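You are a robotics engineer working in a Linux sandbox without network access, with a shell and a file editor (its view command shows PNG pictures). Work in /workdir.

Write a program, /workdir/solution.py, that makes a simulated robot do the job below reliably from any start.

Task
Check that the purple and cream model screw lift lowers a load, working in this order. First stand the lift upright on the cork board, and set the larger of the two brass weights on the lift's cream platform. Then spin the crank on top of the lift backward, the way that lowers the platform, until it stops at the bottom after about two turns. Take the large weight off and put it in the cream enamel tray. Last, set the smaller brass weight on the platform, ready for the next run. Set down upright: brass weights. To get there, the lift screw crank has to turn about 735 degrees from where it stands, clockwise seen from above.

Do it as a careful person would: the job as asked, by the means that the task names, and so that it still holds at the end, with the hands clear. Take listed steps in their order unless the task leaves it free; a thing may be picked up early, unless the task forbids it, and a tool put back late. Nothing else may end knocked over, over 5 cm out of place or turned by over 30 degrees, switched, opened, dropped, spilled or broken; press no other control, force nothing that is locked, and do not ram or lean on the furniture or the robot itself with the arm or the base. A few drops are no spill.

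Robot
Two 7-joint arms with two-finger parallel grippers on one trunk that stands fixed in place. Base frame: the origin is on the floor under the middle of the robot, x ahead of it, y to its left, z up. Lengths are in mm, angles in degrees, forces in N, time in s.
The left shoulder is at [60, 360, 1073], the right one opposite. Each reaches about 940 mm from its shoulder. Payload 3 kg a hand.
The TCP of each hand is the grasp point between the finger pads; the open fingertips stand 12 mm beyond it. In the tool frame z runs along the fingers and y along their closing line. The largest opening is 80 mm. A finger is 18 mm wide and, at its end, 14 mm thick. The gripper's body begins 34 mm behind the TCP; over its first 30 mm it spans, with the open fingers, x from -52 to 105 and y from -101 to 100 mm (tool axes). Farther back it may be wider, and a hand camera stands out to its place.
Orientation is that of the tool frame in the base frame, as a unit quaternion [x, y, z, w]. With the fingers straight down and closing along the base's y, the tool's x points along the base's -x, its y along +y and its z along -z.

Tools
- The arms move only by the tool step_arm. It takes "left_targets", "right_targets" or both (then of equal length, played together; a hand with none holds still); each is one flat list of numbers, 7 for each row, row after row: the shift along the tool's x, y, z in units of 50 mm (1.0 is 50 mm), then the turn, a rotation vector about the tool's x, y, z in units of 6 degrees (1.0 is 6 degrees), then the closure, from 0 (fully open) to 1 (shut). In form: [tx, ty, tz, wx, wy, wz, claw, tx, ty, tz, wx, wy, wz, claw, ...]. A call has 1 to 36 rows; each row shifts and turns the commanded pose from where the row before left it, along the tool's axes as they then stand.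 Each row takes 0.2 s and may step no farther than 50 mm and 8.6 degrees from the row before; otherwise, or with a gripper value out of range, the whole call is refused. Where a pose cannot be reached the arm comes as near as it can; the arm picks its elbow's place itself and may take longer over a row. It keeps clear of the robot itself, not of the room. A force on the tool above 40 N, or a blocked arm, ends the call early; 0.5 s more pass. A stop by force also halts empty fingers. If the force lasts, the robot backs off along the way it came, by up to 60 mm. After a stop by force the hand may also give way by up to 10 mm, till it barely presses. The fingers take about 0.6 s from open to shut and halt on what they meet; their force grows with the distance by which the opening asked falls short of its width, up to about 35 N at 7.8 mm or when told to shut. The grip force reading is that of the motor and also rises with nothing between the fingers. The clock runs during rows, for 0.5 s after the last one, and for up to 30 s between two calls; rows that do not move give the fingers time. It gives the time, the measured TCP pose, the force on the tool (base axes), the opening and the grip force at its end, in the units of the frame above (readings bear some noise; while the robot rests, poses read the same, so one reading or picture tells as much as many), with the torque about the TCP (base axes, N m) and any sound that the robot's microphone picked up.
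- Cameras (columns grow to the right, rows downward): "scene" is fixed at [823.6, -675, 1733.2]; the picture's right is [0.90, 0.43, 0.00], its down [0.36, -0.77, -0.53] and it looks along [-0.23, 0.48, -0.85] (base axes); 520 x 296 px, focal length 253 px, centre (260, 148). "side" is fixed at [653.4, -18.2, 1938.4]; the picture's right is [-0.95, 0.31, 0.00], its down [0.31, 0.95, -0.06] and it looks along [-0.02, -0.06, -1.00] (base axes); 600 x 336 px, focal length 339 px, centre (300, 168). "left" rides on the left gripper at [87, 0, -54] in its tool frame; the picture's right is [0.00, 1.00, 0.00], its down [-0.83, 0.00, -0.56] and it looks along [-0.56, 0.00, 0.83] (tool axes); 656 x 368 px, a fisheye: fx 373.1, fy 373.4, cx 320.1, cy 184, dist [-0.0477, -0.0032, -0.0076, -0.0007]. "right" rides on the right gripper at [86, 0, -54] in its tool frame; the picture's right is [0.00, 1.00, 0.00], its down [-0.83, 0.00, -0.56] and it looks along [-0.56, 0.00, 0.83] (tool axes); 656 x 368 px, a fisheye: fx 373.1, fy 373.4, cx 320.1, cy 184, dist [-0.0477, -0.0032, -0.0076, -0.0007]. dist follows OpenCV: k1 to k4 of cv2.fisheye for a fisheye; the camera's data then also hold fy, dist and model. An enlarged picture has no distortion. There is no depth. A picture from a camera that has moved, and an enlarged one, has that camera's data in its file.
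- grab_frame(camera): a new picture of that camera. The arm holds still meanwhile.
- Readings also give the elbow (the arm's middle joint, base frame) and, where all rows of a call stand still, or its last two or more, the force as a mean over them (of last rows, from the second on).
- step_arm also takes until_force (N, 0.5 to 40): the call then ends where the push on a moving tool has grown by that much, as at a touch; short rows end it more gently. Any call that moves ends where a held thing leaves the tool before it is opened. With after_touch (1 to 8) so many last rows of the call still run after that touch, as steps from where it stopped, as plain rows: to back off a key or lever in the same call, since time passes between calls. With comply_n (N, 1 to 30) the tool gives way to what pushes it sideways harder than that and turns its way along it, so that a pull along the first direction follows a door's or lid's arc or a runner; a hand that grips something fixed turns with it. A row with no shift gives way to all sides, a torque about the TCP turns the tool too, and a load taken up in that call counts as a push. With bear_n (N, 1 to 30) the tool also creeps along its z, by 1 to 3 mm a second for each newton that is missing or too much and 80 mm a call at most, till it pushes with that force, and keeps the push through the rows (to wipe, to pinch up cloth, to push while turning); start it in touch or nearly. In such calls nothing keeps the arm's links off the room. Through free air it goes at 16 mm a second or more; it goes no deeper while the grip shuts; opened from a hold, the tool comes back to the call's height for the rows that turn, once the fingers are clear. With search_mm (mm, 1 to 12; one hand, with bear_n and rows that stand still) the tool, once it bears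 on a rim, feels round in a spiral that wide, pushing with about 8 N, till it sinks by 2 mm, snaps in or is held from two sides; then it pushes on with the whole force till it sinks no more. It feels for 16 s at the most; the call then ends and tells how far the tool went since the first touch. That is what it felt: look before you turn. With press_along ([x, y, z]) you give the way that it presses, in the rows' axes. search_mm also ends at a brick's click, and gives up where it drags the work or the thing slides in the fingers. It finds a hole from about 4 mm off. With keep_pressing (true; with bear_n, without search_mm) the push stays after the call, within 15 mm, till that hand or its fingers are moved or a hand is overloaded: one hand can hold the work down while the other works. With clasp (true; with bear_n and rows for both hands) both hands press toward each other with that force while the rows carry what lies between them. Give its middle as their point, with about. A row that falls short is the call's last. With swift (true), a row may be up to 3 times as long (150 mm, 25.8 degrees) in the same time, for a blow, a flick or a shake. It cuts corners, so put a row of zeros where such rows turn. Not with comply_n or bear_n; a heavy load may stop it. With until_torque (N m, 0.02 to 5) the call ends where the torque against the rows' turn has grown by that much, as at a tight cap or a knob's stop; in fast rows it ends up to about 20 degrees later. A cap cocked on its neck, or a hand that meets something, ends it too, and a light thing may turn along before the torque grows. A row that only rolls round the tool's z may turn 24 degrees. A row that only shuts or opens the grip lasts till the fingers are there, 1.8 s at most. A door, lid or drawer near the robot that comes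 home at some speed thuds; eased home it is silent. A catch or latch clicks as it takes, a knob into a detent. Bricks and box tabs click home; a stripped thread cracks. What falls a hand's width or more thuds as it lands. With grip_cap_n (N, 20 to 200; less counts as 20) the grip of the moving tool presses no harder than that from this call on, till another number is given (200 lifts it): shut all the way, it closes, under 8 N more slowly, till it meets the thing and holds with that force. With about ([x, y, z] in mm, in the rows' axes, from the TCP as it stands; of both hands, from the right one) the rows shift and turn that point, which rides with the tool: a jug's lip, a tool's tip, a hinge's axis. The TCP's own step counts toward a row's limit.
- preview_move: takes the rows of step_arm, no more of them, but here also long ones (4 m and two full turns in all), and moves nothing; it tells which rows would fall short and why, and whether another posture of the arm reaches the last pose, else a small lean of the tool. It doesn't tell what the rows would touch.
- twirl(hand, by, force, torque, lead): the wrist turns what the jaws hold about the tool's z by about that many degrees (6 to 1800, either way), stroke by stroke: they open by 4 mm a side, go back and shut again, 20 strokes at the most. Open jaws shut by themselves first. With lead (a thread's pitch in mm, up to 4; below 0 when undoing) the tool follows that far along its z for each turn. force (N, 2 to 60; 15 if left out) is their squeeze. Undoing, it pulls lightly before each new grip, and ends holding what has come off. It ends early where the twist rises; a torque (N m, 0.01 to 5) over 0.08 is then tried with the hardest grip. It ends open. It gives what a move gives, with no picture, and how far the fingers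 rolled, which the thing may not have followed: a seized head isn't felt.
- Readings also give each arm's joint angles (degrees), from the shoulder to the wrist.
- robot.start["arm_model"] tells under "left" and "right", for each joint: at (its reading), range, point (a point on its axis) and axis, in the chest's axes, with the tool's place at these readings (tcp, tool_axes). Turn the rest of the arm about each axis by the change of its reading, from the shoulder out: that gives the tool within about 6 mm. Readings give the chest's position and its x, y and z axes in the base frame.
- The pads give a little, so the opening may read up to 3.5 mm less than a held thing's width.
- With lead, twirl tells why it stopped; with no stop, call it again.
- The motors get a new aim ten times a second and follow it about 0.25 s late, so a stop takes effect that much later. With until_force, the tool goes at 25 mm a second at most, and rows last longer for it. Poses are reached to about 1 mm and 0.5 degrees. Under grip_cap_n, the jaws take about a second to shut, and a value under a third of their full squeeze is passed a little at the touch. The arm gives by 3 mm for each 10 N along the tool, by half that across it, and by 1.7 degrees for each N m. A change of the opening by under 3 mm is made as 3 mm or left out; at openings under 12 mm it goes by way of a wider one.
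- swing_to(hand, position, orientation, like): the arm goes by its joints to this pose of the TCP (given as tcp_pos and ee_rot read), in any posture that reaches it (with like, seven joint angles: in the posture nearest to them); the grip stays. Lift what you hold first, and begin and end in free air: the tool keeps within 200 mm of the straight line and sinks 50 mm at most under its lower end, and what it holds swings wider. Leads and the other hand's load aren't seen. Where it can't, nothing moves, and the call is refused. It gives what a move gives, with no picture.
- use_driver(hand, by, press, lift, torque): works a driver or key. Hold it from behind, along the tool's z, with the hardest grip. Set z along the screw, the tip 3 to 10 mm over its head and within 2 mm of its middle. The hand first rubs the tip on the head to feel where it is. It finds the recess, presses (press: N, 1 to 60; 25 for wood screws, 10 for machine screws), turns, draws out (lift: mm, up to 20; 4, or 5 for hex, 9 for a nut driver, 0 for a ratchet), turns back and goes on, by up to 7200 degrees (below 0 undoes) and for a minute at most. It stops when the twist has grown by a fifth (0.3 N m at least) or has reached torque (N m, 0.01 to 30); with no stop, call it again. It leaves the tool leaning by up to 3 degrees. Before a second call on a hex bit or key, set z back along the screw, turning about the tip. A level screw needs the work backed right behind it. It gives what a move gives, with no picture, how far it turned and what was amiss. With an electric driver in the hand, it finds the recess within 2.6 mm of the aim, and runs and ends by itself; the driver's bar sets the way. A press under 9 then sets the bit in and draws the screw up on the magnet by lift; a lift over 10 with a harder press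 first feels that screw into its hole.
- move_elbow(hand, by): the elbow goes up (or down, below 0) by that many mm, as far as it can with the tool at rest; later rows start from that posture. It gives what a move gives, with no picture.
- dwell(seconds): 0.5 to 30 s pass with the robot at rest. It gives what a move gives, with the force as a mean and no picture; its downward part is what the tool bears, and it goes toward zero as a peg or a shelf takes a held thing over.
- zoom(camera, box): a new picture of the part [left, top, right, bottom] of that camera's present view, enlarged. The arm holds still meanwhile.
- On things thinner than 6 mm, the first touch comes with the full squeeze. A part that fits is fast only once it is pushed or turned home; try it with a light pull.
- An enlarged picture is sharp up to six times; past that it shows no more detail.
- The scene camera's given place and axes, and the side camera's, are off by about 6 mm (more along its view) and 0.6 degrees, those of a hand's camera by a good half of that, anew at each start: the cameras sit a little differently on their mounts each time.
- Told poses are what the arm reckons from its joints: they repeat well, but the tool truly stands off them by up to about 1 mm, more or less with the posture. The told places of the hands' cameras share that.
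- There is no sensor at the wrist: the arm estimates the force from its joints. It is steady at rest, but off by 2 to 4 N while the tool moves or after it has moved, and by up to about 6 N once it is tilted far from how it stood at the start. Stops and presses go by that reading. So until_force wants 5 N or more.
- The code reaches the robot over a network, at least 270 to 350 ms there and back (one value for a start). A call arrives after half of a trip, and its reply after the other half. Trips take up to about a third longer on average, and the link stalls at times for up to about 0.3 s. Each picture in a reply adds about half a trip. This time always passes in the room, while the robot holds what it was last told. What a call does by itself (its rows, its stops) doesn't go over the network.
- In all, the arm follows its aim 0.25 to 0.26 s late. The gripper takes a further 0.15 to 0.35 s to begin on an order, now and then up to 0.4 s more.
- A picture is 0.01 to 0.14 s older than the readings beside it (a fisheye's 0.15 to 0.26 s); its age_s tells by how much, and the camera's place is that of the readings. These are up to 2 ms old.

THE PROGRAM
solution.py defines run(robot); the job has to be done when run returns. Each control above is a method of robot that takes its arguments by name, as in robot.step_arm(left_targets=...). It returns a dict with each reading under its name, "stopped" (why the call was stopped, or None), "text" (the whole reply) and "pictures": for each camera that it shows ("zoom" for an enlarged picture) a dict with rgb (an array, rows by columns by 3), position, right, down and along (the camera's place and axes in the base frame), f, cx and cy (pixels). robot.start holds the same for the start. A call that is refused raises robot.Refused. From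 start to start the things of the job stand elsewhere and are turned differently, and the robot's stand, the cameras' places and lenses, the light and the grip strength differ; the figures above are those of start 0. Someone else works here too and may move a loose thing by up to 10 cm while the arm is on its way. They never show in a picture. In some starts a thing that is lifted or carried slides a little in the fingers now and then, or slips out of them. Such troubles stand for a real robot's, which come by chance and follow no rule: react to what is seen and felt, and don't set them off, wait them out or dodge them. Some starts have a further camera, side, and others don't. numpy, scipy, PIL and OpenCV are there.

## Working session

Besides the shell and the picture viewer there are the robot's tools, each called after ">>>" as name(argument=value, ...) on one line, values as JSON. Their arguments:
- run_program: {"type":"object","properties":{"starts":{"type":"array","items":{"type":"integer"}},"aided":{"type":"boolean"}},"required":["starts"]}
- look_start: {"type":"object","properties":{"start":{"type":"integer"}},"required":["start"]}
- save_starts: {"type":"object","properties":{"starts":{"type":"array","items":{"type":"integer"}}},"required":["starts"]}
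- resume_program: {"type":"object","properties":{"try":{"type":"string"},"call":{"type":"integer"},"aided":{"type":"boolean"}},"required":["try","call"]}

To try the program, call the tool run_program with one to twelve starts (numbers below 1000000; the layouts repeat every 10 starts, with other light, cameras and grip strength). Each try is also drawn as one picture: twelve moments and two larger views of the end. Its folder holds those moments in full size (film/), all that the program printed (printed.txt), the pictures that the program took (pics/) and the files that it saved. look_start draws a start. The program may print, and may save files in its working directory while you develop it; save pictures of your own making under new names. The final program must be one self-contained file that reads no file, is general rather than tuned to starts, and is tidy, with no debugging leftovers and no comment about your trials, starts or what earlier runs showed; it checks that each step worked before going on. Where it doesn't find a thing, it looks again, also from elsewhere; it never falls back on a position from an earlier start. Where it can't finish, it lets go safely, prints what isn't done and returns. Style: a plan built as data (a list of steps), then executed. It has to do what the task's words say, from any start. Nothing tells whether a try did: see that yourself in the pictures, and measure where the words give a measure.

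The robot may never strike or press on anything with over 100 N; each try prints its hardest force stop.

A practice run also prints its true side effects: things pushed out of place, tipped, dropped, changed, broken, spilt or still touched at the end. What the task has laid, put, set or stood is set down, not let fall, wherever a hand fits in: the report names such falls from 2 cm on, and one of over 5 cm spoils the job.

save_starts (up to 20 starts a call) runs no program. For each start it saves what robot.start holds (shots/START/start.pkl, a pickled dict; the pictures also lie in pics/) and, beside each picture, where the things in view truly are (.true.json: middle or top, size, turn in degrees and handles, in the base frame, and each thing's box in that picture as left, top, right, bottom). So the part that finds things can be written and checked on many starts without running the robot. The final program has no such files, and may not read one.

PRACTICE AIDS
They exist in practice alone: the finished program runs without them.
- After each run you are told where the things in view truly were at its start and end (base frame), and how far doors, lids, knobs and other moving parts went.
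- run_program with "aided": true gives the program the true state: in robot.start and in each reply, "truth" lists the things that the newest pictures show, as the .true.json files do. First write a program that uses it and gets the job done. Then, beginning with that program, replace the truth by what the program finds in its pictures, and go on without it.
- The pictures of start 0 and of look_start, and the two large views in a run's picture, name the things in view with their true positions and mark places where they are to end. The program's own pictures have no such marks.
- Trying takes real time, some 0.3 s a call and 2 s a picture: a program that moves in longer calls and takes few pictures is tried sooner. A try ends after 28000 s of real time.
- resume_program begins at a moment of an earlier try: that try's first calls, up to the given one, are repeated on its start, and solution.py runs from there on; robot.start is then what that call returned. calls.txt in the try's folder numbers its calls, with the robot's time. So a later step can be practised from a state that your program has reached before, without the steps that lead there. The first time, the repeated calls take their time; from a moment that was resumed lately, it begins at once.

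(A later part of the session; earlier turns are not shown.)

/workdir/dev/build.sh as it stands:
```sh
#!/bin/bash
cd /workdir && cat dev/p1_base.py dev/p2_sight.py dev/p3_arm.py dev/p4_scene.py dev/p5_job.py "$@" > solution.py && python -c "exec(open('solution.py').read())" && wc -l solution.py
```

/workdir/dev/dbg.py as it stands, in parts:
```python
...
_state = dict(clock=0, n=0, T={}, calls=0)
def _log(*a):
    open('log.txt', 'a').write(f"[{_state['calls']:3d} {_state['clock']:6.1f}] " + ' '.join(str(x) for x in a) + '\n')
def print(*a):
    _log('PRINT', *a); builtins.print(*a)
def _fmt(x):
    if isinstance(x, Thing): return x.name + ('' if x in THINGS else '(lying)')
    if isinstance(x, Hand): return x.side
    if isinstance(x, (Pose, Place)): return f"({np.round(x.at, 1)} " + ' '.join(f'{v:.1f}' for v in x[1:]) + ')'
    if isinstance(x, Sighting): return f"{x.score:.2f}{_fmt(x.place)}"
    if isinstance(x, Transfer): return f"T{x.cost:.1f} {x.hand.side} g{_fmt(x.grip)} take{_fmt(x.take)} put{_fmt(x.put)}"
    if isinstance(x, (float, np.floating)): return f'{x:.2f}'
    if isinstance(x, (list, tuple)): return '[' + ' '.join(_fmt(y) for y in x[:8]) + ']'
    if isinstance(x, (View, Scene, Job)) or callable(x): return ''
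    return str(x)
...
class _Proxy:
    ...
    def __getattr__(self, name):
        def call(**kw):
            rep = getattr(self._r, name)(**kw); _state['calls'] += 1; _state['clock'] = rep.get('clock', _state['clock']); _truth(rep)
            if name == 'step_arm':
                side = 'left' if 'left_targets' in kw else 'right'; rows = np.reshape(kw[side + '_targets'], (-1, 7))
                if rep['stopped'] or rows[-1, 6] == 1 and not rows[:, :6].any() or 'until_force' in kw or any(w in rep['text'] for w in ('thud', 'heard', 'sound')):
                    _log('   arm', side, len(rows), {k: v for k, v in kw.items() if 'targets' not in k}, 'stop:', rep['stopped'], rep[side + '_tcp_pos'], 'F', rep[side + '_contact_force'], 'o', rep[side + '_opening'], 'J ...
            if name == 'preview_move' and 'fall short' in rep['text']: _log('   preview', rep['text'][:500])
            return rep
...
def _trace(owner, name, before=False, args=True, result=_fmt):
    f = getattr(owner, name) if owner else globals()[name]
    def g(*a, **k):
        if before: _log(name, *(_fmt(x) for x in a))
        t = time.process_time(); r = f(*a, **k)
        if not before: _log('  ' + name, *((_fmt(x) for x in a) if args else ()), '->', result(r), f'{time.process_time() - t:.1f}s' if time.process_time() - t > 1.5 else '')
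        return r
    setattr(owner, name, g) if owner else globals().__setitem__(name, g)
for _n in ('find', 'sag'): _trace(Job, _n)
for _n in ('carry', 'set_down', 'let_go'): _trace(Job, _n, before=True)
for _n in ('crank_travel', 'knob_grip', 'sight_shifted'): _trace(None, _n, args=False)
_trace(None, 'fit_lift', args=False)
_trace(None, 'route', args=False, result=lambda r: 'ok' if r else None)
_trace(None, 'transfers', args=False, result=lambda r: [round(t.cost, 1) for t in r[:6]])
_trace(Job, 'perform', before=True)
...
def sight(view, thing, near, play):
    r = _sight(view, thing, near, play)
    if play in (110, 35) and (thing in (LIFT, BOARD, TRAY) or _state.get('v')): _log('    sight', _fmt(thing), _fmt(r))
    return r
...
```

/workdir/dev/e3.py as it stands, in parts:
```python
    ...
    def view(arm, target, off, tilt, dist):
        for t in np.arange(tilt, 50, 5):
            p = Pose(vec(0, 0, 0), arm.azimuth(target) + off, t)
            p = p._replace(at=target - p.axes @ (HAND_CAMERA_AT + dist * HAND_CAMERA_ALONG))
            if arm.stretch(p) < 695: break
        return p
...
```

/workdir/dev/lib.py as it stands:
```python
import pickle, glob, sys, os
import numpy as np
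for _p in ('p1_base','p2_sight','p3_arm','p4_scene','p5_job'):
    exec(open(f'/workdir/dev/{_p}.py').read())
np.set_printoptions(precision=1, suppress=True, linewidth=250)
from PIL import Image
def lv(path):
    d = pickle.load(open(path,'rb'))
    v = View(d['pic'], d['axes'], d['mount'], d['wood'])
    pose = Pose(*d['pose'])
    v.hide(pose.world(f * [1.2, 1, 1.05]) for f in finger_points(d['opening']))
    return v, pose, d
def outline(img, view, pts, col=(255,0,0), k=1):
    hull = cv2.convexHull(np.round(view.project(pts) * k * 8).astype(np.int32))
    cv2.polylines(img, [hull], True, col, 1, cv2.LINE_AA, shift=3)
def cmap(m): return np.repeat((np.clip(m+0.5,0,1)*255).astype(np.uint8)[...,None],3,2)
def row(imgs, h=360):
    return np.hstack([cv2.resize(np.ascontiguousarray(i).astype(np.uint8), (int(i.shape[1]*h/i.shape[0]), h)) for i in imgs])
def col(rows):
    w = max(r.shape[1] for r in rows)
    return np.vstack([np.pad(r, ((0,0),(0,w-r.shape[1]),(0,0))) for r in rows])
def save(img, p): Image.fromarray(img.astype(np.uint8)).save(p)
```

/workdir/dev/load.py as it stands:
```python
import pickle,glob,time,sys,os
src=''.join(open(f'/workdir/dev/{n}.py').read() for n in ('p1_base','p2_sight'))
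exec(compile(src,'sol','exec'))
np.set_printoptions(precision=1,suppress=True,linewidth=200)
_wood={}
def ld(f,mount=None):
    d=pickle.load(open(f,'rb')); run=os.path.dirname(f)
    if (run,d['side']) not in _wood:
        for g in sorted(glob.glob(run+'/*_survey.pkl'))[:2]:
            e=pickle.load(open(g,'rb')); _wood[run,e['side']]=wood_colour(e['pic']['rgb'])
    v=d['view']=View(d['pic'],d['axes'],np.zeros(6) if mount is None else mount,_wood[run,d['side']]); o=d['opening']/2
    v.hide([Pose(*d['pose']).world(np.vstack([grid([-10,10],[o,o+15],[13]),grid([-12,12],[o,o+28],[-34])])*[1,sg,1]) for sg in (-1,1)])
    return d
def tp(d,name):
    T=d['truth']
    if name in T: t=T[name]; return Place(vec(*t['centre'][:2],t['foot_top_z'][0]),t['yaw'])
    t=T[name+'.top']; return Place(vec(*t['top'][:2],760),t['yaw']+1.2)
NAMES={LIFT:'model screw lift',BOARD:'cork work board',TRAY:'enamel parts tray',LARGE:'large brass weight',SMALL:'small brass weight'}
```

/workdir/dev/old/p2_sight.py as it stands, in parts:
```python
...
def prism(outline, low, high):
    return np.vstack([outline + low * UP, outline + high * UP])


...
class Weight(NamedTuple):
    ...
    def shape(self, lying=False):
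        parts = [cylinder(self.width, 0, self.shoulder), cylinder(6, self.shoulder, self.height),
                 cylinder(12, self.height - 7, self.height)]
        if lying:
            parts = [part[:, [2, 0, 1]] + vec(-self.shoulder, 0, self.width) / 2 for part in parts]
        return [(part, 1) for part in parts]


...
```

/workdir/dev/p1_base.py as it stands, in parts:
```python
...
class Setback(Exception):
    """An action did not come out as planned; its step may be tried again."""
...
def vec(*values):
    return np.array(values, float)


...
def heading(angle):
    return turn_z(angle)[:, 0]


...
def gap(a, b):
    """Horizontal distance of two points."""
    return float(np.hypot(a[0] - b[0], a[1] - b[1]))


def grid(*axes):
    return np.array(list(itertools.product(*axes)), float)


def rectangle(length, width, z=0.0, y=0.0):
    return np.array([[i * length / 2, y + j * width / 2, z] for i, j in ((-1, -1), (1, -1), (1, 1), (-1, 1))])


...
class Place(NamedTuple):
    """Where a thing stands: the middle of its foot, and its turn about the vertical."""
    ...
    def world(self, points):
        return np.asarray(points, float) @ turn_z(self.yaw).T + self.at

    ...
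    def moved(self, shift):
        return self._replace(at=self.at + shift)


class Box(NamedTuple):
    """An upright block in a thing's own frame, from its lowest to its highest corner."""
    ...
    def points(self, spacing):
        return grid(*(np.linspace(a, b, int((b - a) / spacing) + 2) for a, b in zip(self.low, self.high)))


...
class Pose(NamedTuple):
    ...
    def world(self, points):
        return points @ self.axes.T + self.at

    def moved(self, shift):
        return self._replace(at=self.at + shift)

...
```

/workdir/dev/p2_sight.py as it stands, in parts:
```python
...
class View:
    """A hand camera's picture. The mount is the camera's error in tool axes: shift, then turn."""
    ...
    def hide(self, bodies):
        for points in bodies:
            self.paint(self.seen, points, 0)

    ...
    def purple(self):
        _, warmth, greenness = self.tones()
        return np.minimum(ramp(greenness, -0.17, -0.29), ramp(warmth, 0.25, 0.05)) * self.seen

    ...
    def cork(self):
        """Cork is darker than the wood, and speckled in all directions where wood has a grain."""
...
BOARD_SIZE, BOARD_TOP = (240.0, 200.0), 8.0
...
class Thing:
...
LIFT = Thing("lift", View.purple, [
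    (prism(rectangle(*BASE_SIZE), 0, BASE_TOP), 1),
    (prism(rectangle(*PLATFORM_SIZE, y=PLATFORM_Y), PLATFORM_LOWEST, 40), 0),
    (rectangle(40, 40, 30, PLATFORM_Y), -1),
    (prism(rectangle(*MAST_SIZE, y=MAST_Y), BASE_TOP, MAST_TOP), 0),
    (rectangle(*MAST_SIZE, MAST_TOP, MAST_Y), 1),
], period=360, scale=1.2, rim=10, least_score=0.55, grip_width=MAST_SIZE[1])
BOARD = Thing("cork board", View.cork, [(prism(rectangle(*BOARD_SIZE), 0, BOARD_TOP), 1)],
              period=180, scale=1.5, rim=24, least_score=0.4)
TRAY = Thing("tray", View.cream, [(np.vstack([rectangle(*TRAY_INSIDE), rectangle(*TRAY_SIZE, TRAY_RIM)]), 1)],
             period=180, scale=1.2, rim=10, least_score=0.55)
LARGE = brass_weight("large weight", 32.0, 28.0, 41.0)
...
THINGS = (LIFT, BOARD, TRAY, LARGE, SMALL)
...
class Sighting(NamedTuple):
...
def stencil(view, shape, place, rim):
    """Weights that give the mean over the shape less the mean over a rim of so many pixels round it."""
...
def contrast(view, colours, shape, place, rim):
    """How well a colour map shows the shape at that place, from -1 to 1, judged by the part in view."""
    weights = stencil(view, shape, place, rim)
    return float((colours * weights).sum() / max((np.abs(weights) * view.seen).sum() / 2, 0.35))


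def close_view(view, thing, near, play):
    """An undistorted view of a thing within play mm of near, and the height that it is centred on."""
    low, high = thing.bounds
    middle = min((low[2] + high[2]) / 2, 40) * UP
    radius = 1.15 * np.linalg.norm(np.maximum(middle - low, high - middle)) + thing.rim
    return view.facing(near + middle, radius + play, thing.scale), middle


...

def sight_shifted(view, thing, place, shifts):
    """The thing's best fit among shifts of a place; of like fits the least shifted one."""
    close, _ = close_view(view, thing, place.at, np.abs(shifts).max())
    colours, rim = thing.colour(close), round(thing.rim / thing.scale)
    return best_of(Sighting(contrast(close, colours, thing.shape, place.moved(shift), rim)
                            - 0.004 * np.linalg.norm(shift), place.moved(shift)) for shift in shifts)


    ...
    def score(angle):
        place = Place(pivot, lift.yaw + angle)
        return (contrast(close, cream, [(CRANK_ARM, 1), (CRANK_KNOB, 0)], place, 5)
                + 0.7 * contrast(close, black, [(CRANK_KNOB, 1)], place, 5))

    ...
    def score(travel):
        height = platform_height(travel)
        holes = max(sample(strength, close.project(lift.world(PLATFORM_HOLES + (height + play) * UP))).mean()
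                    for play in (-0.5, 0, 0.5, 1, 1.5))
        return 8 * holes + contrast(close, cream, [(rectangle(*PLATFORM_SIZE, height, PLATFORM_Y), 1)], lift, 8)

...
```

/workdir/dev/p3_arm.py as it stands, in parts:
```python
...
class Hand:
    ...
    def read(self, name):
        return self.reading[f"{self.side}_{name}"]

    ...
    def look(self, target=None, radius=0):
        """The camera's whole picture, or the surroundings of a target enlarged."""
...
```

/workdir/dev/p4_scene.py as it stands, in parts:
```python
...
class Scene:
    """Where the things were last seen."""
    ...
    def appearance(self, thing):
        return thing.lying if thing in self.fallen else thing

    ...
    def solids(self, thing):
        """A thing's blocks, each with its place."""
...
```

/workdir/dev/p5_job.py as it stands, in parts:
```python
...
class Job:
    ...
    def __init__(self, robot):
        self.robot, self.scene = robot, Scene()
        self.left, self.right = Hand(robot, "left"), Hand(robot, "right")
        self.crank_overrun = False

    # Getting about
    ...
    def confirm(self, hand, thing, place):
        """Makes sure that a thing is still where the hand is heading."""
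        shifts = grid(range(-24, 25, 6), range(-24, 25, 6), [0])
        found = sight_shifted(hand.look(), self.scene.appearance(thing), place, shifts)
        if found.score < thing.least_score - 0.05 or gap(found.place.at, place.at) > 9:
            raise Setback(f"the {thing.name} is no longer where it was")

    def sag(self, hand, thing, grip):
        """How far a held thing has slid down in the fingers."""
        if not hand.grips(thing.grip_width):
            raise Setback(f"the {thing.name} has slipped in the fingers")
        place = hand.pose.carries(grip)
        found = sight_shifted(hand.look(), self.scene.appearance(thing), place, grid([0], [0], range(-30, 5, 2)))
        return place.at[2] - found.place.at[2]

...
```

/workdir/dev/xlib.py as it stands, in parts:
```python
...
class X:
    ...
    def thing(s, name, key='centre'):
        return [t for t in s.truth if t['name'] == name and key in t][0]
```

View /workdir/tmp/a.png

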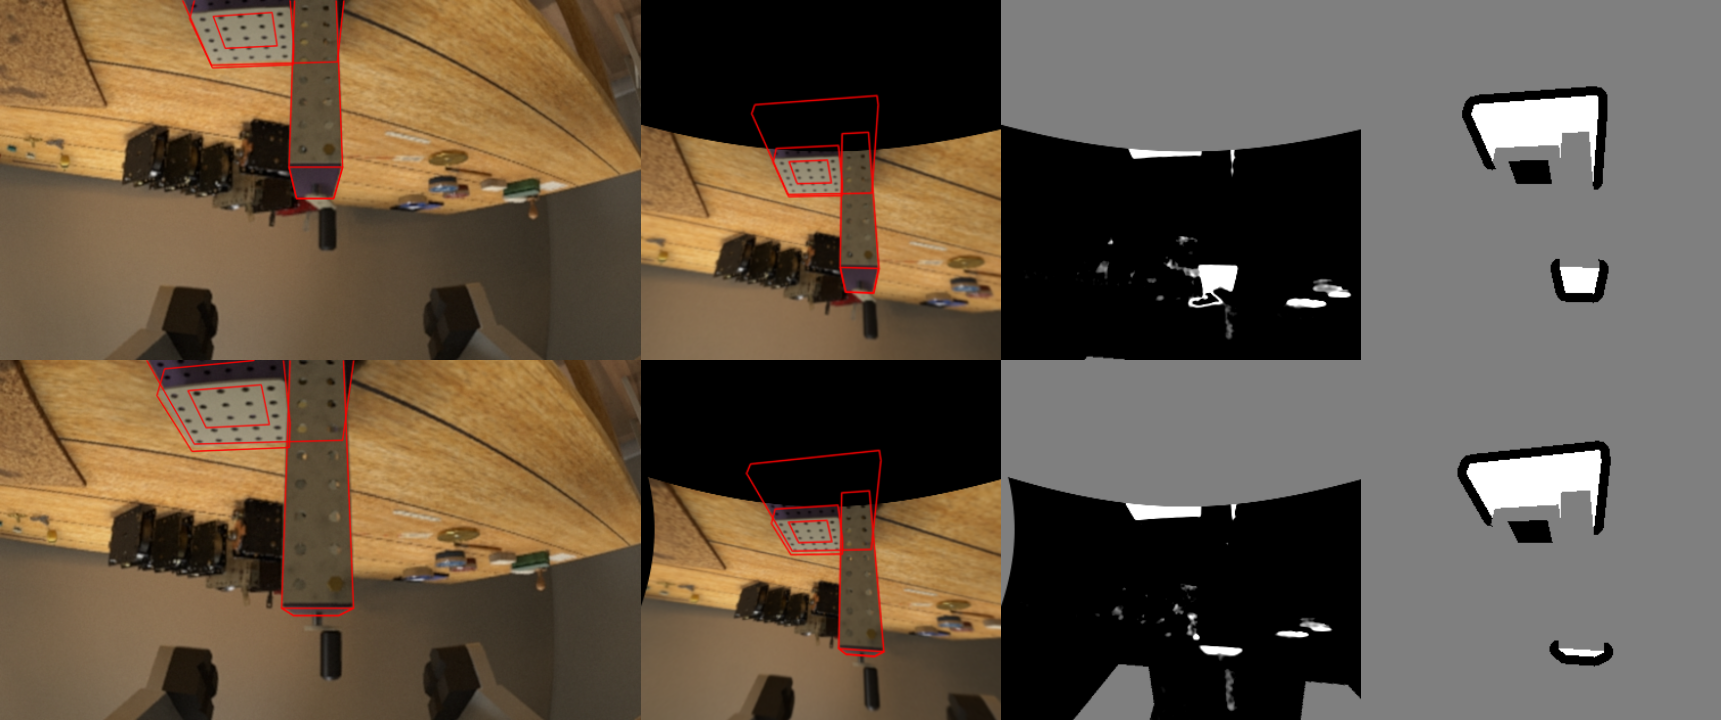

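```bash
cd /workdir; grep -v knob_grip runs/006_start1/log.txt | grep -v "    sight " | grep -v "fit_lift\|transfers\|route" | sed 's/np.float64//g' | cut -c1-170 | head -150
```

```text
[  0    0.0] perform  [find the things   [] 2]
[  7   14.5] perform  [stand the lift on the cork board   [4] 7]
[ 13   29.5]   crank_travel -> 736.50 
[ 13   29.5]   find  left lift -> ([661.7 183.1 759.4] 31.4) 
[ 15   32.8]   find  left cork board -> ([797.3 -76.4 759.4] 4.0) 
[ 16   32.8] carry  lift T14.5 left g([-34.  37. 127.] 0.0 28.0) take([613.4 197.  886.4] 31.4 28.0) put([757.5 -35.4 894.4] -9.0 28.0) [([613.4 197.  918.4] 31.4 28.0) (
[ 18   37.9]   sight_shifted -> 0.87([661.7 183.1 759.4] 31.4) 
[ 19   41.6]    arm left 4 {'until_force': 10} stop: None [591.3, 183.2, 934.8] F [-1.6, 1.5, -0.3] o 62.9 J [ 20   9   0 133 -49  29  93] 
[ 20   41.6]   sight_shifted -> 0.94([661.7 183.1 759.4] 31.4) 
[ 21   45.4]    arm left 4 {'until_force': 10} stop: None [613.6, 197.4, 885.6] F [-0.1, -0.6, -0.8] o 62.9 J [ 20  18  -3 129 -55  24  98] 
[ 22   45.4]   sight_shifted -> 0.98([661.7 183.1 759.4] 31.4) 
[ 23   48.3]    arm left 3 {} stop: None [613.3, 197.1, 886.1] F [-1.1, -0.7, 0.4] o 25.3 J [ 20  18  -3 129 -55  24  98] 
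[ 24   49.8]    TRUTH model screw lift [661.0, 183.0, 831.0] -> [661.0, 183.0, 852.0] 31.0 tilt 0
[ 25   49.8]   sight_shifted -> 0.98([661.6 184.  780.8] 31.6) 
[ 25   49.8]   sag  left lift ([-34.  37. 127.] 0.0 28.0) -> 0.00 
[ 26   53.4]    TRUTH model screw lift [661.0, 183.0, 853.0] -> [723.0, 52.0, 865.0] 11.0 tilt 0
[ 27   53.4]   sight_shifted -> 0.97([723.4  52.2 792.7] 11.0) 
[ 27   53.4]   sag  left lift ([-34.  37. 127.] 0.0 28.0) -> 0.00 
[ 28   56.6]    TRUTH model screw lift [723.0, 52.0, 865.0] -> [785.0, -77.0, 863.0] -9.0 tilt 0
[ 29   56.6]   sight_shifted -> 0.99([785.3 -76.9 791.2] -8.9) 
[ 29   56.6]   sag  left lift ([-34.  37. 127.] 0.0 28.0) -> 0.00 
[ 31   58.3]   sight_shifted -> 0.97([784.9 -77.3 790.7] -8.9) 
[ 31   58.3]   sag  left lift ([-34.  37. 127.] 0.0 28.0) -> 0.00 
[ 31   58.3] set_down  left lift ([-34.  37. 127.] 0.0 28.0) ([757.5 -35.4 894.4] -9.0 28.0)
[ 32   62.3]    TRUTH model screw lift [784.0, -77.0, 862.0] -> [785.0, -78.0, 839.0] -9.0 tilt 0
[ 32   62.3]    arm left 13 {'until_force': 6.0} stop: stopped in row 13 (left hand): the force on the tool changed by as much as was asked; the commanded pose now lies o
[ 36   68.2]   crank_travel -> 735.00 
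[ 36   68.2]   find  left lift -> ([785.7 -77.3 767. ] -9.0) 
[ 38   71.0]   find  left cork board -> ([769.3 -72.7 759. ] 93.0) 
[ 38   71.0] perform  [set the large weight on the platform   [large weight ] 7]
[ 45   88.9]   crank_travel -> 735.00 
[ 45   88.9]   find  right lift -> ([785.3 -77.9 767.1] -9.2) 
[ 50   98.7]   find  right large weight -> ([ 601.6 -413.4  759.1] 0.0) 
[ 51   98.7] carry  large weight T12.6 right g([ 0.  0. 18.] 0.0 27.0) take([ 601.6 -413.4  777.1] -5.6 27.0) put([782.8 -93.  823.1] 80.3 27.0) [([ 601.6 -413.4  827.1] 
[ 53  104.8]   sight_shifted -> 0.66([ 601.6 -413.4  759.1] -5.6) 
[ 54  108.5]    arm right 4 {'until_force': 10} stop: None [577.2, -411.7, 826.0] F [1.1, -1.2, 2.7] o 51.9 J [ -9  23   5 147   8 -17  -8] 
[ 55  108.5]   sight_shifted -> 0.71([ 595.6 -413.4  759.1] -5.6) 
[ 56  112.3]    arm right 4 {'until_force': 10} stop: None [601.3, -412.5, 777.0] F [1.0, -1.0, 4.6] o 51.9 J [ -9  33   5 140   8 -20  -8] 
[ 57  112.3]   sight_shifted -> 0.70([ 595.6 -413.4  759.1] -5.6) 
[ 58  115.4]    arm right 3 {} stop: None [601.2, -412.9, 776.9] F [0.4, -0.6, 4.2] o 31.9 J [ -8  33   4 140   8 -20  -8] 
[ 59  116.9]    TRUTH large brass weight [601.0, -412.0, 780.0] -> [602.0, -412.0, 802.0] 102.0 tilt 0
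[ 60  116.9]   sight_shifted -> 0.91([ 601.9 -413.3  782.5] -5.5) 
[ 60  116.9]   sag  right large weight ([ 0.  0. 18.] 0.0 27.0) -> -2.00 
[ 61  120.8]    TRUTH large brass weight [602.0, -412.0, 802.0] -> [687.0, -293.0, 832.0] 144.0 tilt 0
[ 62  120.8]   sight_shifted -> 0.86([ 686.8 -293.4  809.9] 37.0) 
[ 62  120.8]   sag  right large weight ([ 0.  0. 18.] 0.0 27.0) -> 0.00 
[ 63  124.7]    TRUTH large brass weight [687.0, -293.0, 831.0] -> [769.0, -172.0, 848.0] -173.0 tilt 0
[ 64  124.7]   sight_shifted -> 0.93([ 768.4 -171.8  826.4] 80.3) 
[ 64  124.7]   sag  right large weight ([ 0.  0. 18.] 0.0 27.0) -> 0.00 
[ 65  127.4]    TRUTH large brass weight [769.0, -171.0, 848.0] -> [782.0, -93.0, 848.0] -173.0 tilt 0
[ 66  127.4]   sight_shifted -> 0.60([782.  -93.2 822.4] 80.2) 
[ 66  127.4]   sag  right large weight ([ 0.  0. 18.] 0.0 27.0) -> 4.00 
[ 66  127.4] set_down  right large weight ([ 0.  0. 18.] 0.0 27.0) ([782.8 -93.  823.1] 80.3 27.0)
[ 67  131.2]    TRUTH large brass weight [782.0, -93.0, 848.0] -> [784.0, -93.0, 826.0] -173.0 tilt 0
[ 67  131.2]    arm right 12 {'until_force': 6.0} stop: stopped in row 12 (right hand): the force on the tool changed by as much as was asked; the commanded pose now lies
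[ 71  137.6]   crank_travel -> 734.50 
[ 71  137.6]   find  right lift -> ([784.7 -77.6 766.5] -9.1) 
[ 75  144.8]   find  right large weight -> ([783.2 -93.8 804.6] 0.0) 
[ 75  144.8] perform  [crank the platform down to its stop   [] 14]
[ 77  148.1]   crank_travel -> 735.00 
[ 77  148.1]   find  right lift -> ([785.5 -77.8 766.7] -9.2) 
[ 79  154.1]    arm right 4 {'until_force': 10} stop: None [824.9, -37.1, 938.6] F [-0.4, -2.1, 3.4] o 39.8 J [ -7  58  42  72 -25  36 -25] 
[ 80  155.9]    arm right 3 {} stop: None [825.0, -37.3, 938.5] F [0.0, -1.6, 3.4] o 11.7 J [ -7  58  42  72 -25  36 -25] 
[ 81  159.1]    TRUTH crank 676.1
[ 84  165.6]    arm right 3 {} stop: None [810.8, -68.9, 939.2] F [3.0, -1.5, 3.7] o 11.4 J [-12  54  43  81 -24  32 -26] 
[ 85  168.5]    TRUTH large brass weight [784.0, -93.0, 825.0] -> [783.0, -91.0, 823.0] -173.0 tilt 0
[ 85  168.5]    TRUTH crank 618.1
[ 88  174.9]    arm right 3 {} stop: None [777.2, -72.3, 938.1] F [0.1, -2.3, 2.5] o 11.4 J [-16  49  44  91 -25  28 -24] 
[ 89  177.8]    TRUTH crank 559.7
[ 92  184.1]    arm right 3 {} stop: None [757.4, -44.3, 938.6] F [2.5, 0.9, 3.0] o 11.4 J [-14  47  43  94 -25  26 -20] 
[ 93  187.0]    TRUTH crank 499.9
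[ 97  193.4]   crank_travel -> 497.00 
[ 97  193.4]   find  right lift -> ([787.  -76.1 766.1] -11.5) 
[ 99  199.4]    arm right 4 {'until_force': 10} stop: None [774.3, -11.9, 937.6] F [2.5, -1.5, 3.4] o 40.0 J [  0  46  30  86  -9  27 -28] 
[100  201.3]    arm right 3 {} stop: None [774.2, -11.7, 937.8] F [1.9, -0.2, 4.0] o 11.4 J [  0  46  30  86  -9  26 -28] 
[101  204.2]    TRUTH crank 440.0
[104  210.6]    TRUTH crank 436.2
[104  210.6]    arm right 3 {} stop: None [808.8, -8.9, 938.7] F [1.6, -1.4, 2.6] o 11.7 J [  4  52  28  75  -8  32 -30] 
[105  213.6]    TRUTH crank 377.7
[108  220.2]    arm right 3 {} stop: None [827.9, -36.7, 938.3] F [3.7, -0.3, 0.9] o 11.7 J [  2  54  28  71  -7  35 -34] 
[109  223.1]    TRUTH crank 318.0
[112  229.6]    arm right 3 {} stop: None [814.4, -66.8, 937.8] F [0.8, -2.1, 2.4] o 11.4 J [ -3  49  30  80  -6  31 -36] 
[113  232.5]    TRUTH crank 259.6
[117  238.9]   crank_travel -> 260.00 
[117  238.9]   find  right lift -> ([786.  -75.3 766.8] -11.1) 
[119  244.7]    arm right 4 {'until_force': 10} stop: None [780.3, -70.1, 938.6] F [0.8, -0.7, 2.3] o 39.6 J [  5  40  18  90  12  27 -46] 
[120  246.6]    arm right 3 {} stop: None [780.3, -70.3, 938.4] F [0.2, -1.4, 2.2] o 11.4 J [  5  40  18  91  12  27 -46] 
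[121  249.5]    TRUTH crank 199.9
[124  255.9]    TRUTH crank 201.6
[124  255.9]    arm right 3 {} stop: None [759.5, -44.0, 938.6] F [0.9, -0.6, 1.8] o 11.4 J [  7  39  20  94  10  24 -43] 
[125  258.9]    TRUTH crank 141.0
[128  265.3]    arm right 3 {} stop: None [772.4, -12.5, 938.2] F [2.2, -0.7, 2.8] o 11.4 J [ 12  42  16  87  10  27 -40] 
[129  268.2]    TRUTH crank 80.5
[132  274.7]    arm right 3 {} stop: None [805.4, -7.3, 938.6] F [3.3, -0.1, 2.3] o 11.4 J [ 12  49  16  76   8  31 -39] 
[133  277.6]    TRUTH crank 20.1
[137  284.1]   crank_travel -> 20.00 
[137  284.1]   find  right lift -> ([785.6 -75.1 766.5] -11.5) 
[139  290.0]    arm right 4 {'until_force': 10} stop: None [826.1, -33.7, 938.6] F [2.2, -1.9, 3.5] o 39.8 J [ 25  48  -3  75  18  29 -28] 
[140  291.9]    arm right 3 {} stop: None [826.1, -33.5, 938.7] F [2.6, -1.7, 3.6] o 11.9 J [ 25  48  -3  75  18  29 -28] 
[141  294.8]    TRUTH model screw lift [785.0, -75.0, 839.0] -> [783.0, -77.0, 839.0] -14.0 tilt 0
[141  294.8]    TRUTH crank -0.0
[145  300.8]   crank_travel -> 1.00 
[145  300.8]   find  right lift -> ([783.6 -77.1 766.7] -14.2) 
[145  300.8] perform  [put the large weight in the tray   [large weight ] 7]
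[147  304.2]   find  right tray -> ([ 865.7 -315.2  758.7] 105.5) 
[151  310.6]   find  right large weight -> ([780.7 -92.  788.4] 0.0) 
[152  310.6] carry  large weight T22.9 right g([ 0.  0. 18.] 0.0 27.0) take([780.7 -92.  806.4] 68.4 27.0) put([ 865.7 -315.2  779.7] 3.2 27.0) [([780.7 -92.  828.4] 68.4
[154  316.3]   sight_shifted -> 0.64([780.7 -92.  788.4] 68.4) 
[155  320.3]    arm right 5 {'until_force': 10} stop: None [771.7, -115.3, 854.8] F [-0.2, -2.5, 1.8] o 51.7 J [ 14  45   3  88  35  34 -80] 
[156  320.3]   sight_shifted -> 0.78([780.7 -92.  788.4] 68.4) 
[157  324.2]    arm right 4 {'until_force': 10} stop: None [781.1, -91.6, 807.1] F [2.5, -1.2, 2.5] o 51.7 J [ 17  53   2  82  37  33 -80] 
[158  324.2]   sight_shifted -> 0.86([780.7 -92.  788.4] 68.4) 
[159  326.8]    arm right 3 {} stop: None [781.0, -91.5, 806.8] F [1.9, -1.4, 2.8] o 31.7 J [ 17  53   2  82  37  33 -80] 
[160  328.3]    TRUTH large brass weight [781.0, -91.0, 810.0] -> [780.0, -92.0, 831.0] -177.0 tilt 0
[161  328.3]   sight_shifted -> 0.67([780.4 -92.1 808. ] 68.5) 
[161  328.3]   sag  right large weight ([ 0.  0. 18.] 0.0 27.0) -> 2.00 
[162  332.7]    TRUTH large brass weight [780.0, -92.0, 831.0] -> [807.0, -241.0, 830.0] 150.0 tilt 0
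[163  332.7]   sight_shifted -> 0.90([ 807.6 -241.6  808.6] 35.9) 
[163  332.7]   sag  right large weight ([ 0.  0. 18.] 0.0 27.0) -> 0.00 
[164  335.6]    TRUTH large brass weight [807.0, -241.0, 830.0] -> [865.0, -314.0, 829.0] 117.0 tilt 1
[165  335.6]   sight_shifted -> 0.91([ 865.5 -315.   808.1] 3.1) 
[165  335.6]   sag  right large weight ([ 0.  0. 18.] 0.0 27.0) -> 0.00 
[166  337.3]    TRUTH large brass weight [865.0, -314.0, 829.0] -> [865.0, -314.0, 830.0] 117.0 tilt 0
[167  337.3]   sight_shifted -> 0.92([ 865.8 -315.4  808.9] 3.2) 
[167  337.3]   sag  right large weight ([ 0.  0. 18.] 0.0 27.0) -> 0.00 
[167  337.3] set_down  right large weight ([ 0.  0. 18.] 0.0 27.0) ([ 865.7 -315.2  779.7] 3.2 27.0)
[168  343.2]    TRUTH large brass weight [865.0, -315.0, 830.0] -> [865.0, -314.0, 784.0] 117.0 tilt 0
[168  343.2]    arm right 23 {'until_force': 6.0} stop: stopped in row 22 (right hand): the force on the tool changed by as much as was asked; the commanded pose now lies
[172  349.5]   find  right tray -> ([ 864.4 -315.2  758.7] 106.0) 
[176  355.2]   find  right large weight -> ([ 865.6 -315.1  761.7] 0.0) 1.5s
[176  355.2] perform  [see that the lift is still on the board   [12] 7]
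[178  359.6]   crank_travel -> 0.50 
[178  359.6]   find  right lift -> ([783.9 -76.7 767.3] -14.2) 
[180  362.4]   find  right cork board -> ([794.8 -80.9 759.3] 2.5) 
[180  362.4] perform  [set the small weight on the platform   [small weight ] 7]
[182  364.9]   crank_travel -> 0.50 
[182  364.9]   find  right lift -> ([784.2 -76.6 767.6] -14.2) 
[186  372.4]   find  right small weight -> ([ 716.5 -252.9  759.6] 0.0) 1.7s
[187  372.4] carry  small weight T13.5 right g([ 0.  0. 18.] 0.0 27.0) take([ 716.5 -252.9  777.6] 9.3 27.0) put([780.4 -91.4 807.3] 76.4 27.0) [([ 716.5 -252.9  809.6] 9
[189  378.7]   sight_shifted -> 0.75([ 716.5 -252.9  759.6] 9.3) 
[190  382.5]    arm right 4 {'until_force': 10} stop: None [692.1, -256.3, 826.2] F [0.8, 0.0, 2.5] o 44.7 J [ 20  34  -4 120  47  -1 -40] 
[191  382.5]   sight_shifted -> 0.70([ 716.5 -252.9  759.6] 9.3) 
[192  386.2]    arm right 4 {'until_force': 10} stop: None [716.5, -252.6, 778.2] F [0.9, 0.0, 3.2] o 44.7 J [ 16  44  -1 112  46  -3 -40] 
[193  386.2]   sight_shifted -> 0.66([ 716.5 -252.9  759.6] 9.3) 
[194  388.9]    arm right 3 {} stop: None [716.4, -252.9, 778.1] F [0.8, 0.5, 3.0] o 24.4 J [ 16  44  -1 112  46  -3 -40] 
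[195  390.5]    TRUTH small brass weight [717.0, -252.0, 778.0] -> [717.0, -251.0, 800.0] 30.0 tilt 1
[196  390.5]   sight_shifted -> 0.82([ 716.5 -252.1  781.7] 9.1) 
[196  390.5]   sag  right small weight ([ 0.  0. 18.] 0.0 27.0) -> 0.00 
[197  393.8]    TRUTH small brass weight [717.0, -251.0, 799.0] -> [740.0, -211.0, 809.0] 64.0 tilt 0
[198  393.8]   sight_shifted -> 0.88([ 739.3 -211.8  791.1] 43.1) 
```

```bash
cd /workdir; cat > dev/t17.py <<'EOF'
exec(open('/workdir/dev/lib.py').read())
rows=[]
for n in (38,180):
    v,pose,d = lv(f'runs/006_start1/c{n:03d}.pkl')
    sc=Scene(); sc.places[LIFT]=Place(vec(785.7,-77.3,767),-9 if n==38 else -14.2); sc.crank=735 if n==38 else 0
    v.hide(place.world(Box(low - 6, high + 6).points(200)) for place, (low, high) in sc.solids(LIFT))
    place = Place(vec(797.3,-76.4,759.4),4)
    f = sight(v, BOARD, place.at, 110)
    close,_ = close_view(v, BOARD, place.at, 110)
    ci = close.image.astype(np.uint8).copy()
    outline(ci, close, place.world(BOARD.shape[0][0])); outline(ci, close, f.place.world(BOARD.shape[0][0]),(0,0,255))
    print(f, contrast(close, close.cork(), BOARD.shape, place, 16), d['truth']['cork work board'] if 'cork work board' in d['truth'] else [k for k in d['truth']])
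    rows.append(row([ci, cmap(close.cork())],450))
save(np.hstack(rows),'tmp/a.png')
EOF
python dev/t17.py
```

```text
Sighting(score=0.42168986797332764, place=Place(at=array([769.3, -72.7, 759.4]), yaw=np.float64(93.0))) 0.47563958168029785 {'name': 'cork work board', 'centre': [796.0, -77.0, 764.0], 'size': [240.0, 200.0, 8.0], 'yaw': 4.0, 'tilt': 0, 'foot_top_z': [760.0, 768.0]}
Sighting(score=0.6142972111701965, place=Place(at=array([795.2, -80.4, 759.4]), yaw=np.float64(2.5))) 0.555540919303894 {'name': 'cork work board', 'centre': [796.0, -77.0, 764.0], 'size': [240.0, 200.0, 8.0], 'yaw': 4.0, 'tilt': 0, 'foot_top_z': [760.0, 768.0]}
```

View /workdir/tmp/a.png

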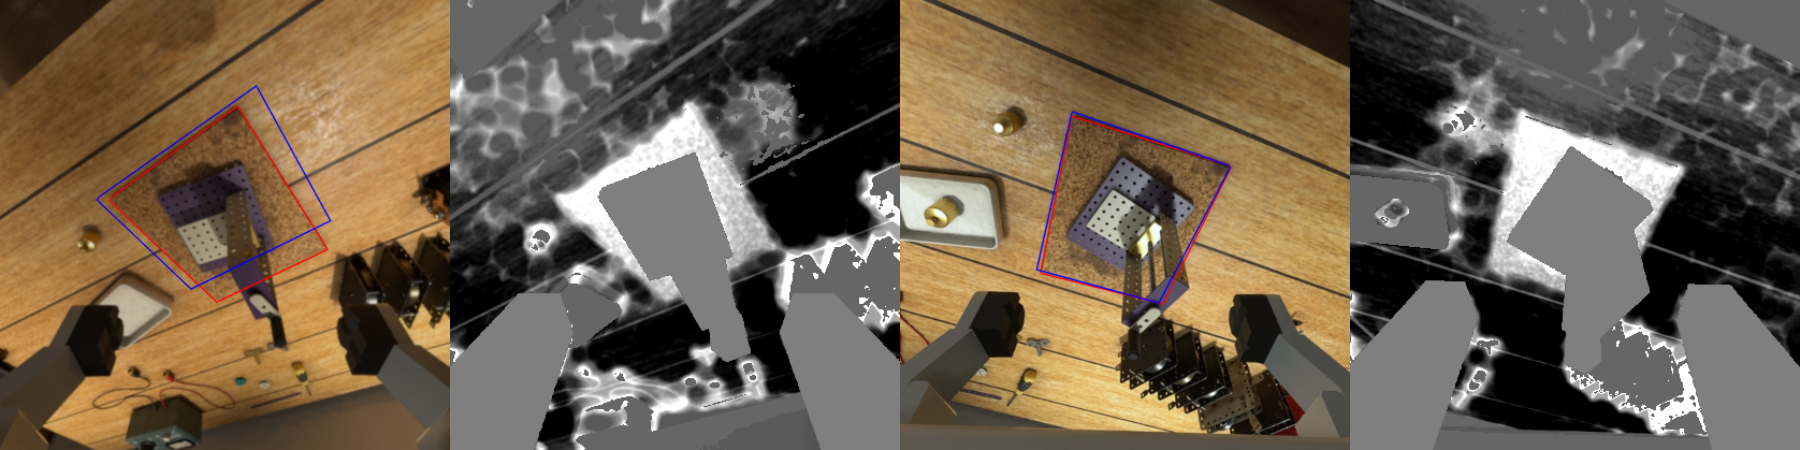

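```bash
cd /workdir; cat dev/t15.py; python - <<'EOF'
import re
p='dev/p2_sight.py'; s=open(p).read()
s=s.replace('''    weights = stencil(view, shape, place, rim)
    return float((colours * weights).sum() / max((np.abs(weights) * view.seen).sum() / 2, 0.35))
''','''    weights = stencil(view, shape, place, rim)
    inside, outside = ((colours * part).sum() / max((view.seen * part).sum(), 0.12)
                       for part in (np.maximum(weights, 0), np.maximum(-weights, 0)))
    return float(inside - outside)
''')
s=s.replace('''BOARD = Thing("cork board", View.cork, [(prism(rectangle(*BOARD_SIZE), 0, BOARD_TOP), 1)],
              period=180, scale=1.5, rim=24, least_score=0.4)''','''BOARD = Thing("cork board", View.cork, [
    (prism(rectangle(*BOARD_SIZE), 0, BOARD_TOP), 1),
    (rectangle(BOARD_SIZE[0] - 70, BOARD_SIZE[1] - 70, BOARD_TOP), 0),
], period=180, scale=1.5, rim=24, least_score=0.4)''')
open(p,'w').write(s)
EOF
python dev/t17.py
```

```text
exec(open('/workdir/dev/load.py').read())
mounts=pickle.load(open('tmp/mounts.pkl','rb'))
for run in sorted(glob.glob('runs/00[45]_start*')):
    ds=[ld(f) for f in sorted(glob.glob(run+'/*_survey.pkl'))[:2]]; t0=time.time(); o=[]
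    for th in THINGS:
        ss=sorted([s for d in ds for s in search(d['view'],th,760)],key=lambda s:-s.score); t=tp(ds[1],NAMES[th])
        good=[s for s in ss if gap(s.place.at,t.at)<20 and (not th.period or abs((s.place.yaw-t.yaw+th.period/2)%th.period-th.period/2)<6)]
        bad=[s for s in ss if not any(s is g for g in good)]
        o.append(f"{th.name[:5]} {best_of(good).score:.2f}/{best_of(bad).score:.2f}")
    c=[]
    for f in sorted(glob.glob(run+'/*_loadedz.pkl')+glob.glob(run+'/*_crankedz.pkl')+glob.glob(run+'/*_donez.pkl')+glob.glob(run+'/*_liftz.pkl')):
        d=pickle.load(open(f,'rb')); d=ld(f,mounts[run,d['side']]); v=d['view']; t=tp(d,'model screw lift'); s=sight(v,LIFT,t.at+[10,5,0],40); p,_,e=fit_lift([base_holes(v,s.place)],s.place)
        c.append(round(crank_travel(v,p)-d['truth']['lift screw crank']['now']))
    print(run[-7:],*o,c,'%.1fs'%(time.time()-t0))
Sighting(score=0.5573905110359192, place=Place(at=array([795.8, -75.5, 759.4]), yaw=np.float64(3.0))) 0.530357837677002 {'name': 'cork work board', 'centre': [796.0, -77.0, 764.0], 'size': [240.0, 200.0, 8.0], 'yaw': 4.0, 'tilt': 0, 'foot_top_z': [760.0, 768.0]}
Sighting(score=0.6322243809700012, place=Place(at=array([794.6, -79. , 759.4]), yaw=np.float64(3.0))) 0.6023838520050049 {'name': 'cork work board', 'centre': [796.0, -77.0, 764.0], 'size': [240.0, 200.0, 8.0], 'yaw': 4.0, 'tilt': 0, 'foot_top_z': [760.0, 768.0]}
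```

```bash
cd /workdir; python dev/t15.py; python dev/t17.py >/dev/null; cat > dev/t18.py <<'EOF'
exec(open('/workdir/dev/lib.py').read())
for n in (17,29,31):
    v,pose,d = lv(f'runs/006_start9/c{n:03d}.pkl')
    place = Place(vec(693.4,197.1,760.9),29.4) if n>17 else Place(vec(643.7,173.6,759.9),27.7)
    close,_ = close_view(v, LIFT, place.at, 24)
    for h in (29,119): print([round(contrast(close, close.purple(), LIFT.shape, place.moved(s*heading(h)), 8),2) for s in range(-24,25,6)])
EOF
python dev/t18.py
```

```text
_start2 lift 0.91/0.41 cork  0.56/0.30 tray 0.85/0.36 large 0.77/0.48 small 0.64/0.46 [4, 2, 2, 7, 2, 0, 3, 2, -1, 2] 11.5s
_start1 lift 0.84/0.59 cork  0.57/0.43 tray 0.81/0.36 large 0.65/0.52 small 0.65/0.44 [2, 0, -2, 4, 0, 0, 1, 0, 1, 0, 0] 11.1s
start10 lift 0.89/0.31 cork  0.51/0.39 tray 0.87/0.44 large 0.78/0.50 small 0.70/0.50 [4, 2, -1, 0, 2, 2] 9.6s
_start3 lift 0.89/0.30 cork  0.62/0.50 tray 0.90/0.45 large 0.74/0.51 small 0.73/0.42 [-3, -10, 1, 2, 0, -3, 1, 0, 0, 0, 0] 11.5s
_start4 lift 0.93/0.57 cork  0.56/0.41 tray 0.90/0.37 large 0.79/0.56 small 0.84/0.44 [4, 2, -5, 4, 2, 0, 2, 0, 0, 2, 1] 11.8s
_start5 lift 0.90/0.67 cork  0.56/0.49 tray 0.92/0.41 large 0.79/0.51 small 0.68/0.45 [1, 2, 5] 7.4s
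_start6 lift 0.93/0.38 cork  0.58/0.32 tray 0.85/0.43 large 0.65/0.52 small 0.78/0.53 [2, 1, -3, 2, 1, 1, 1, 1, 3, 0, 0] 11.6s
_start7 lift 0.92/0.67 cork  0.64/0.48 tray 0.92/0.45 large 0.74/0.52 small 0.68/0.43 [3, 1, -2, 4, 1, 1] 9.5s
_start8 lift 0.89/0.42 cork  0.58/0.45 tray 0.89/0.46 large 0.76/0.53 small 0.74/0.50 [1, 2, 3, 2, 2, 2] 8.8s
_start9 lift 0.84/0.29 cork  0.60/0.45 tray 0.85/0.41 large 0.73/0.53 small 0.73/0.54 [3, 1, -2, 2, 1, 1, 1] 8.9s
[0.33, 0.44, 0.56, 0.71, 0.78, 0.73, 0.71, 0.67, 0.54]
[0.09, 0.25, 0.33, 0.55, 0.78, 0.48, 0.27, 0.13, -0.02]
[0.41, 0.54, 0.64, 0.78, 0.77, 0.7, 0.67, 0.6, 0.47]
[0.07, 0.22, 0.34, 0.51, 0.77, 0.47, 0.25, 0.13, -0.02]
[0.34, 0.42, 0.51, 0.61, 0.7, 0.83, 0.82, 0.8, 0.63]
[0.11, 0.18, 0.26, 0.42, 0.7, 0.51, 0.35, 0.3, 0.28]
```

```bash
cd /workdir; python - <<'EOF'
p='dev/p2_sight.py'; s=open(p).read()
s=s.replace('''def sight_shifted(view, thing, place, shifts):
    """The thing's best fit among shifts of a place; of like fits the least shifted one."""''','''def sight_shifted(view, thing, place, shifts, reluctance):
    """The thing's best fit among shifts of a place; each mm of a shift takes so much off its score."""''')
s=s.replace("- 0.004 * np.linalg.norm(shift)","- reluctance * np.linalg.norm(shift)")
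open(p,'w').write(s)
p='dev/p5_job.py'; s=open(p).read()
s=s.replace('''        """Makes sure that a thing is still where the hand is heading."""
        shifts = grid(range(-24, 25, 6), range(-24, 25, 6), [0])
        found = sight_shifted(hand.look(), self.scene.appearance(thing), place, shifts)
        if found.score < thing.least_score - 0.05 or gap(found.place.at, place.at) > 9:
            raise Setback(f"the {thing.name} is no longer where it was")
''','''        """Makes sure that a thing is still where the hand is heading.

        A place that was in doubt before, and has been measured again since, is trusted."""
        shifts = grid(range(-24, 25, 6), range(-24, 25, 6), [0])
        found = sight_shifted(hand.look(), self.scene.appearance(thing), place, shifts, 0.01)
        moved = found.score < thing.least_score - 0.05 or gap(found.place.at, place.at) > 9
        if moved and gap(place.at, self.doubted) > 4:
            self.doubted = place.at
            raise Setback(f"the {thing.name} is no longer where it was")
''')
s=s.replace("grid([0], [0], range(-30, 5, 2)))","grid([0], [0], range(-30, 5, 2)), 0.004)")
s=s.replace("        self.crank_overrun = False\n","        self.doubted = np.zeros(3)\n        self.goal = None\n        self.crank_overrun = False\n",1)
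open(p,'w').write(s)
p='dev/dbg.py'; s=open(p).read()
s=s.replace("for _n in ('crank_travel', 'knob_grip', 'sight_shifted'): _trace(None, _n, args=False)","""_trace(None, 'crank_travel', args=False)
_shifted = sight_shifted
def sight_shifted(view, thing, place, shifts, reluctance):
    r = _shifted(view, thing, place, shifts, reluctance); kind = 'sag' if shifts[:, 2].any() else 'confirm'
    pickle.dump(dict(kind=kind, thing=thing.name, lying=thing not in THINGS, place=tuple(place)), open(f"x{_state['calls']:03d}.pkl", 'wb'))
    _log('  ' + kind, _fmt(thing), f'{r.score:.2f}', r.place.at - place.at)
    return r""")
s=s.replace("for _n in ('find', 'sag'): _trace(Job, _n)","_trace(Job, 'find')")
s=s.replace("[round(t.cost, 1) for t in r[:6]]","[round(float(t.cost), 1) for t in r[:3]]")
s=s.replace("if isinstance(x, (list, tuple)): return","if isinstance(x, list) and x and isinstance(x[0], Pose): return 'z%.0f' % x[3].at[2]\n    if isinstance(x, (list, tuple)): return")
s=s.replace("'stop:', rep['stopped'],","'stop:', (rep['stopped'] or '-')[:75],")
open(p,'w').write(s)
EOF
dev/build.sh dev/dbg.py
```

```text
1385 solution.py
```

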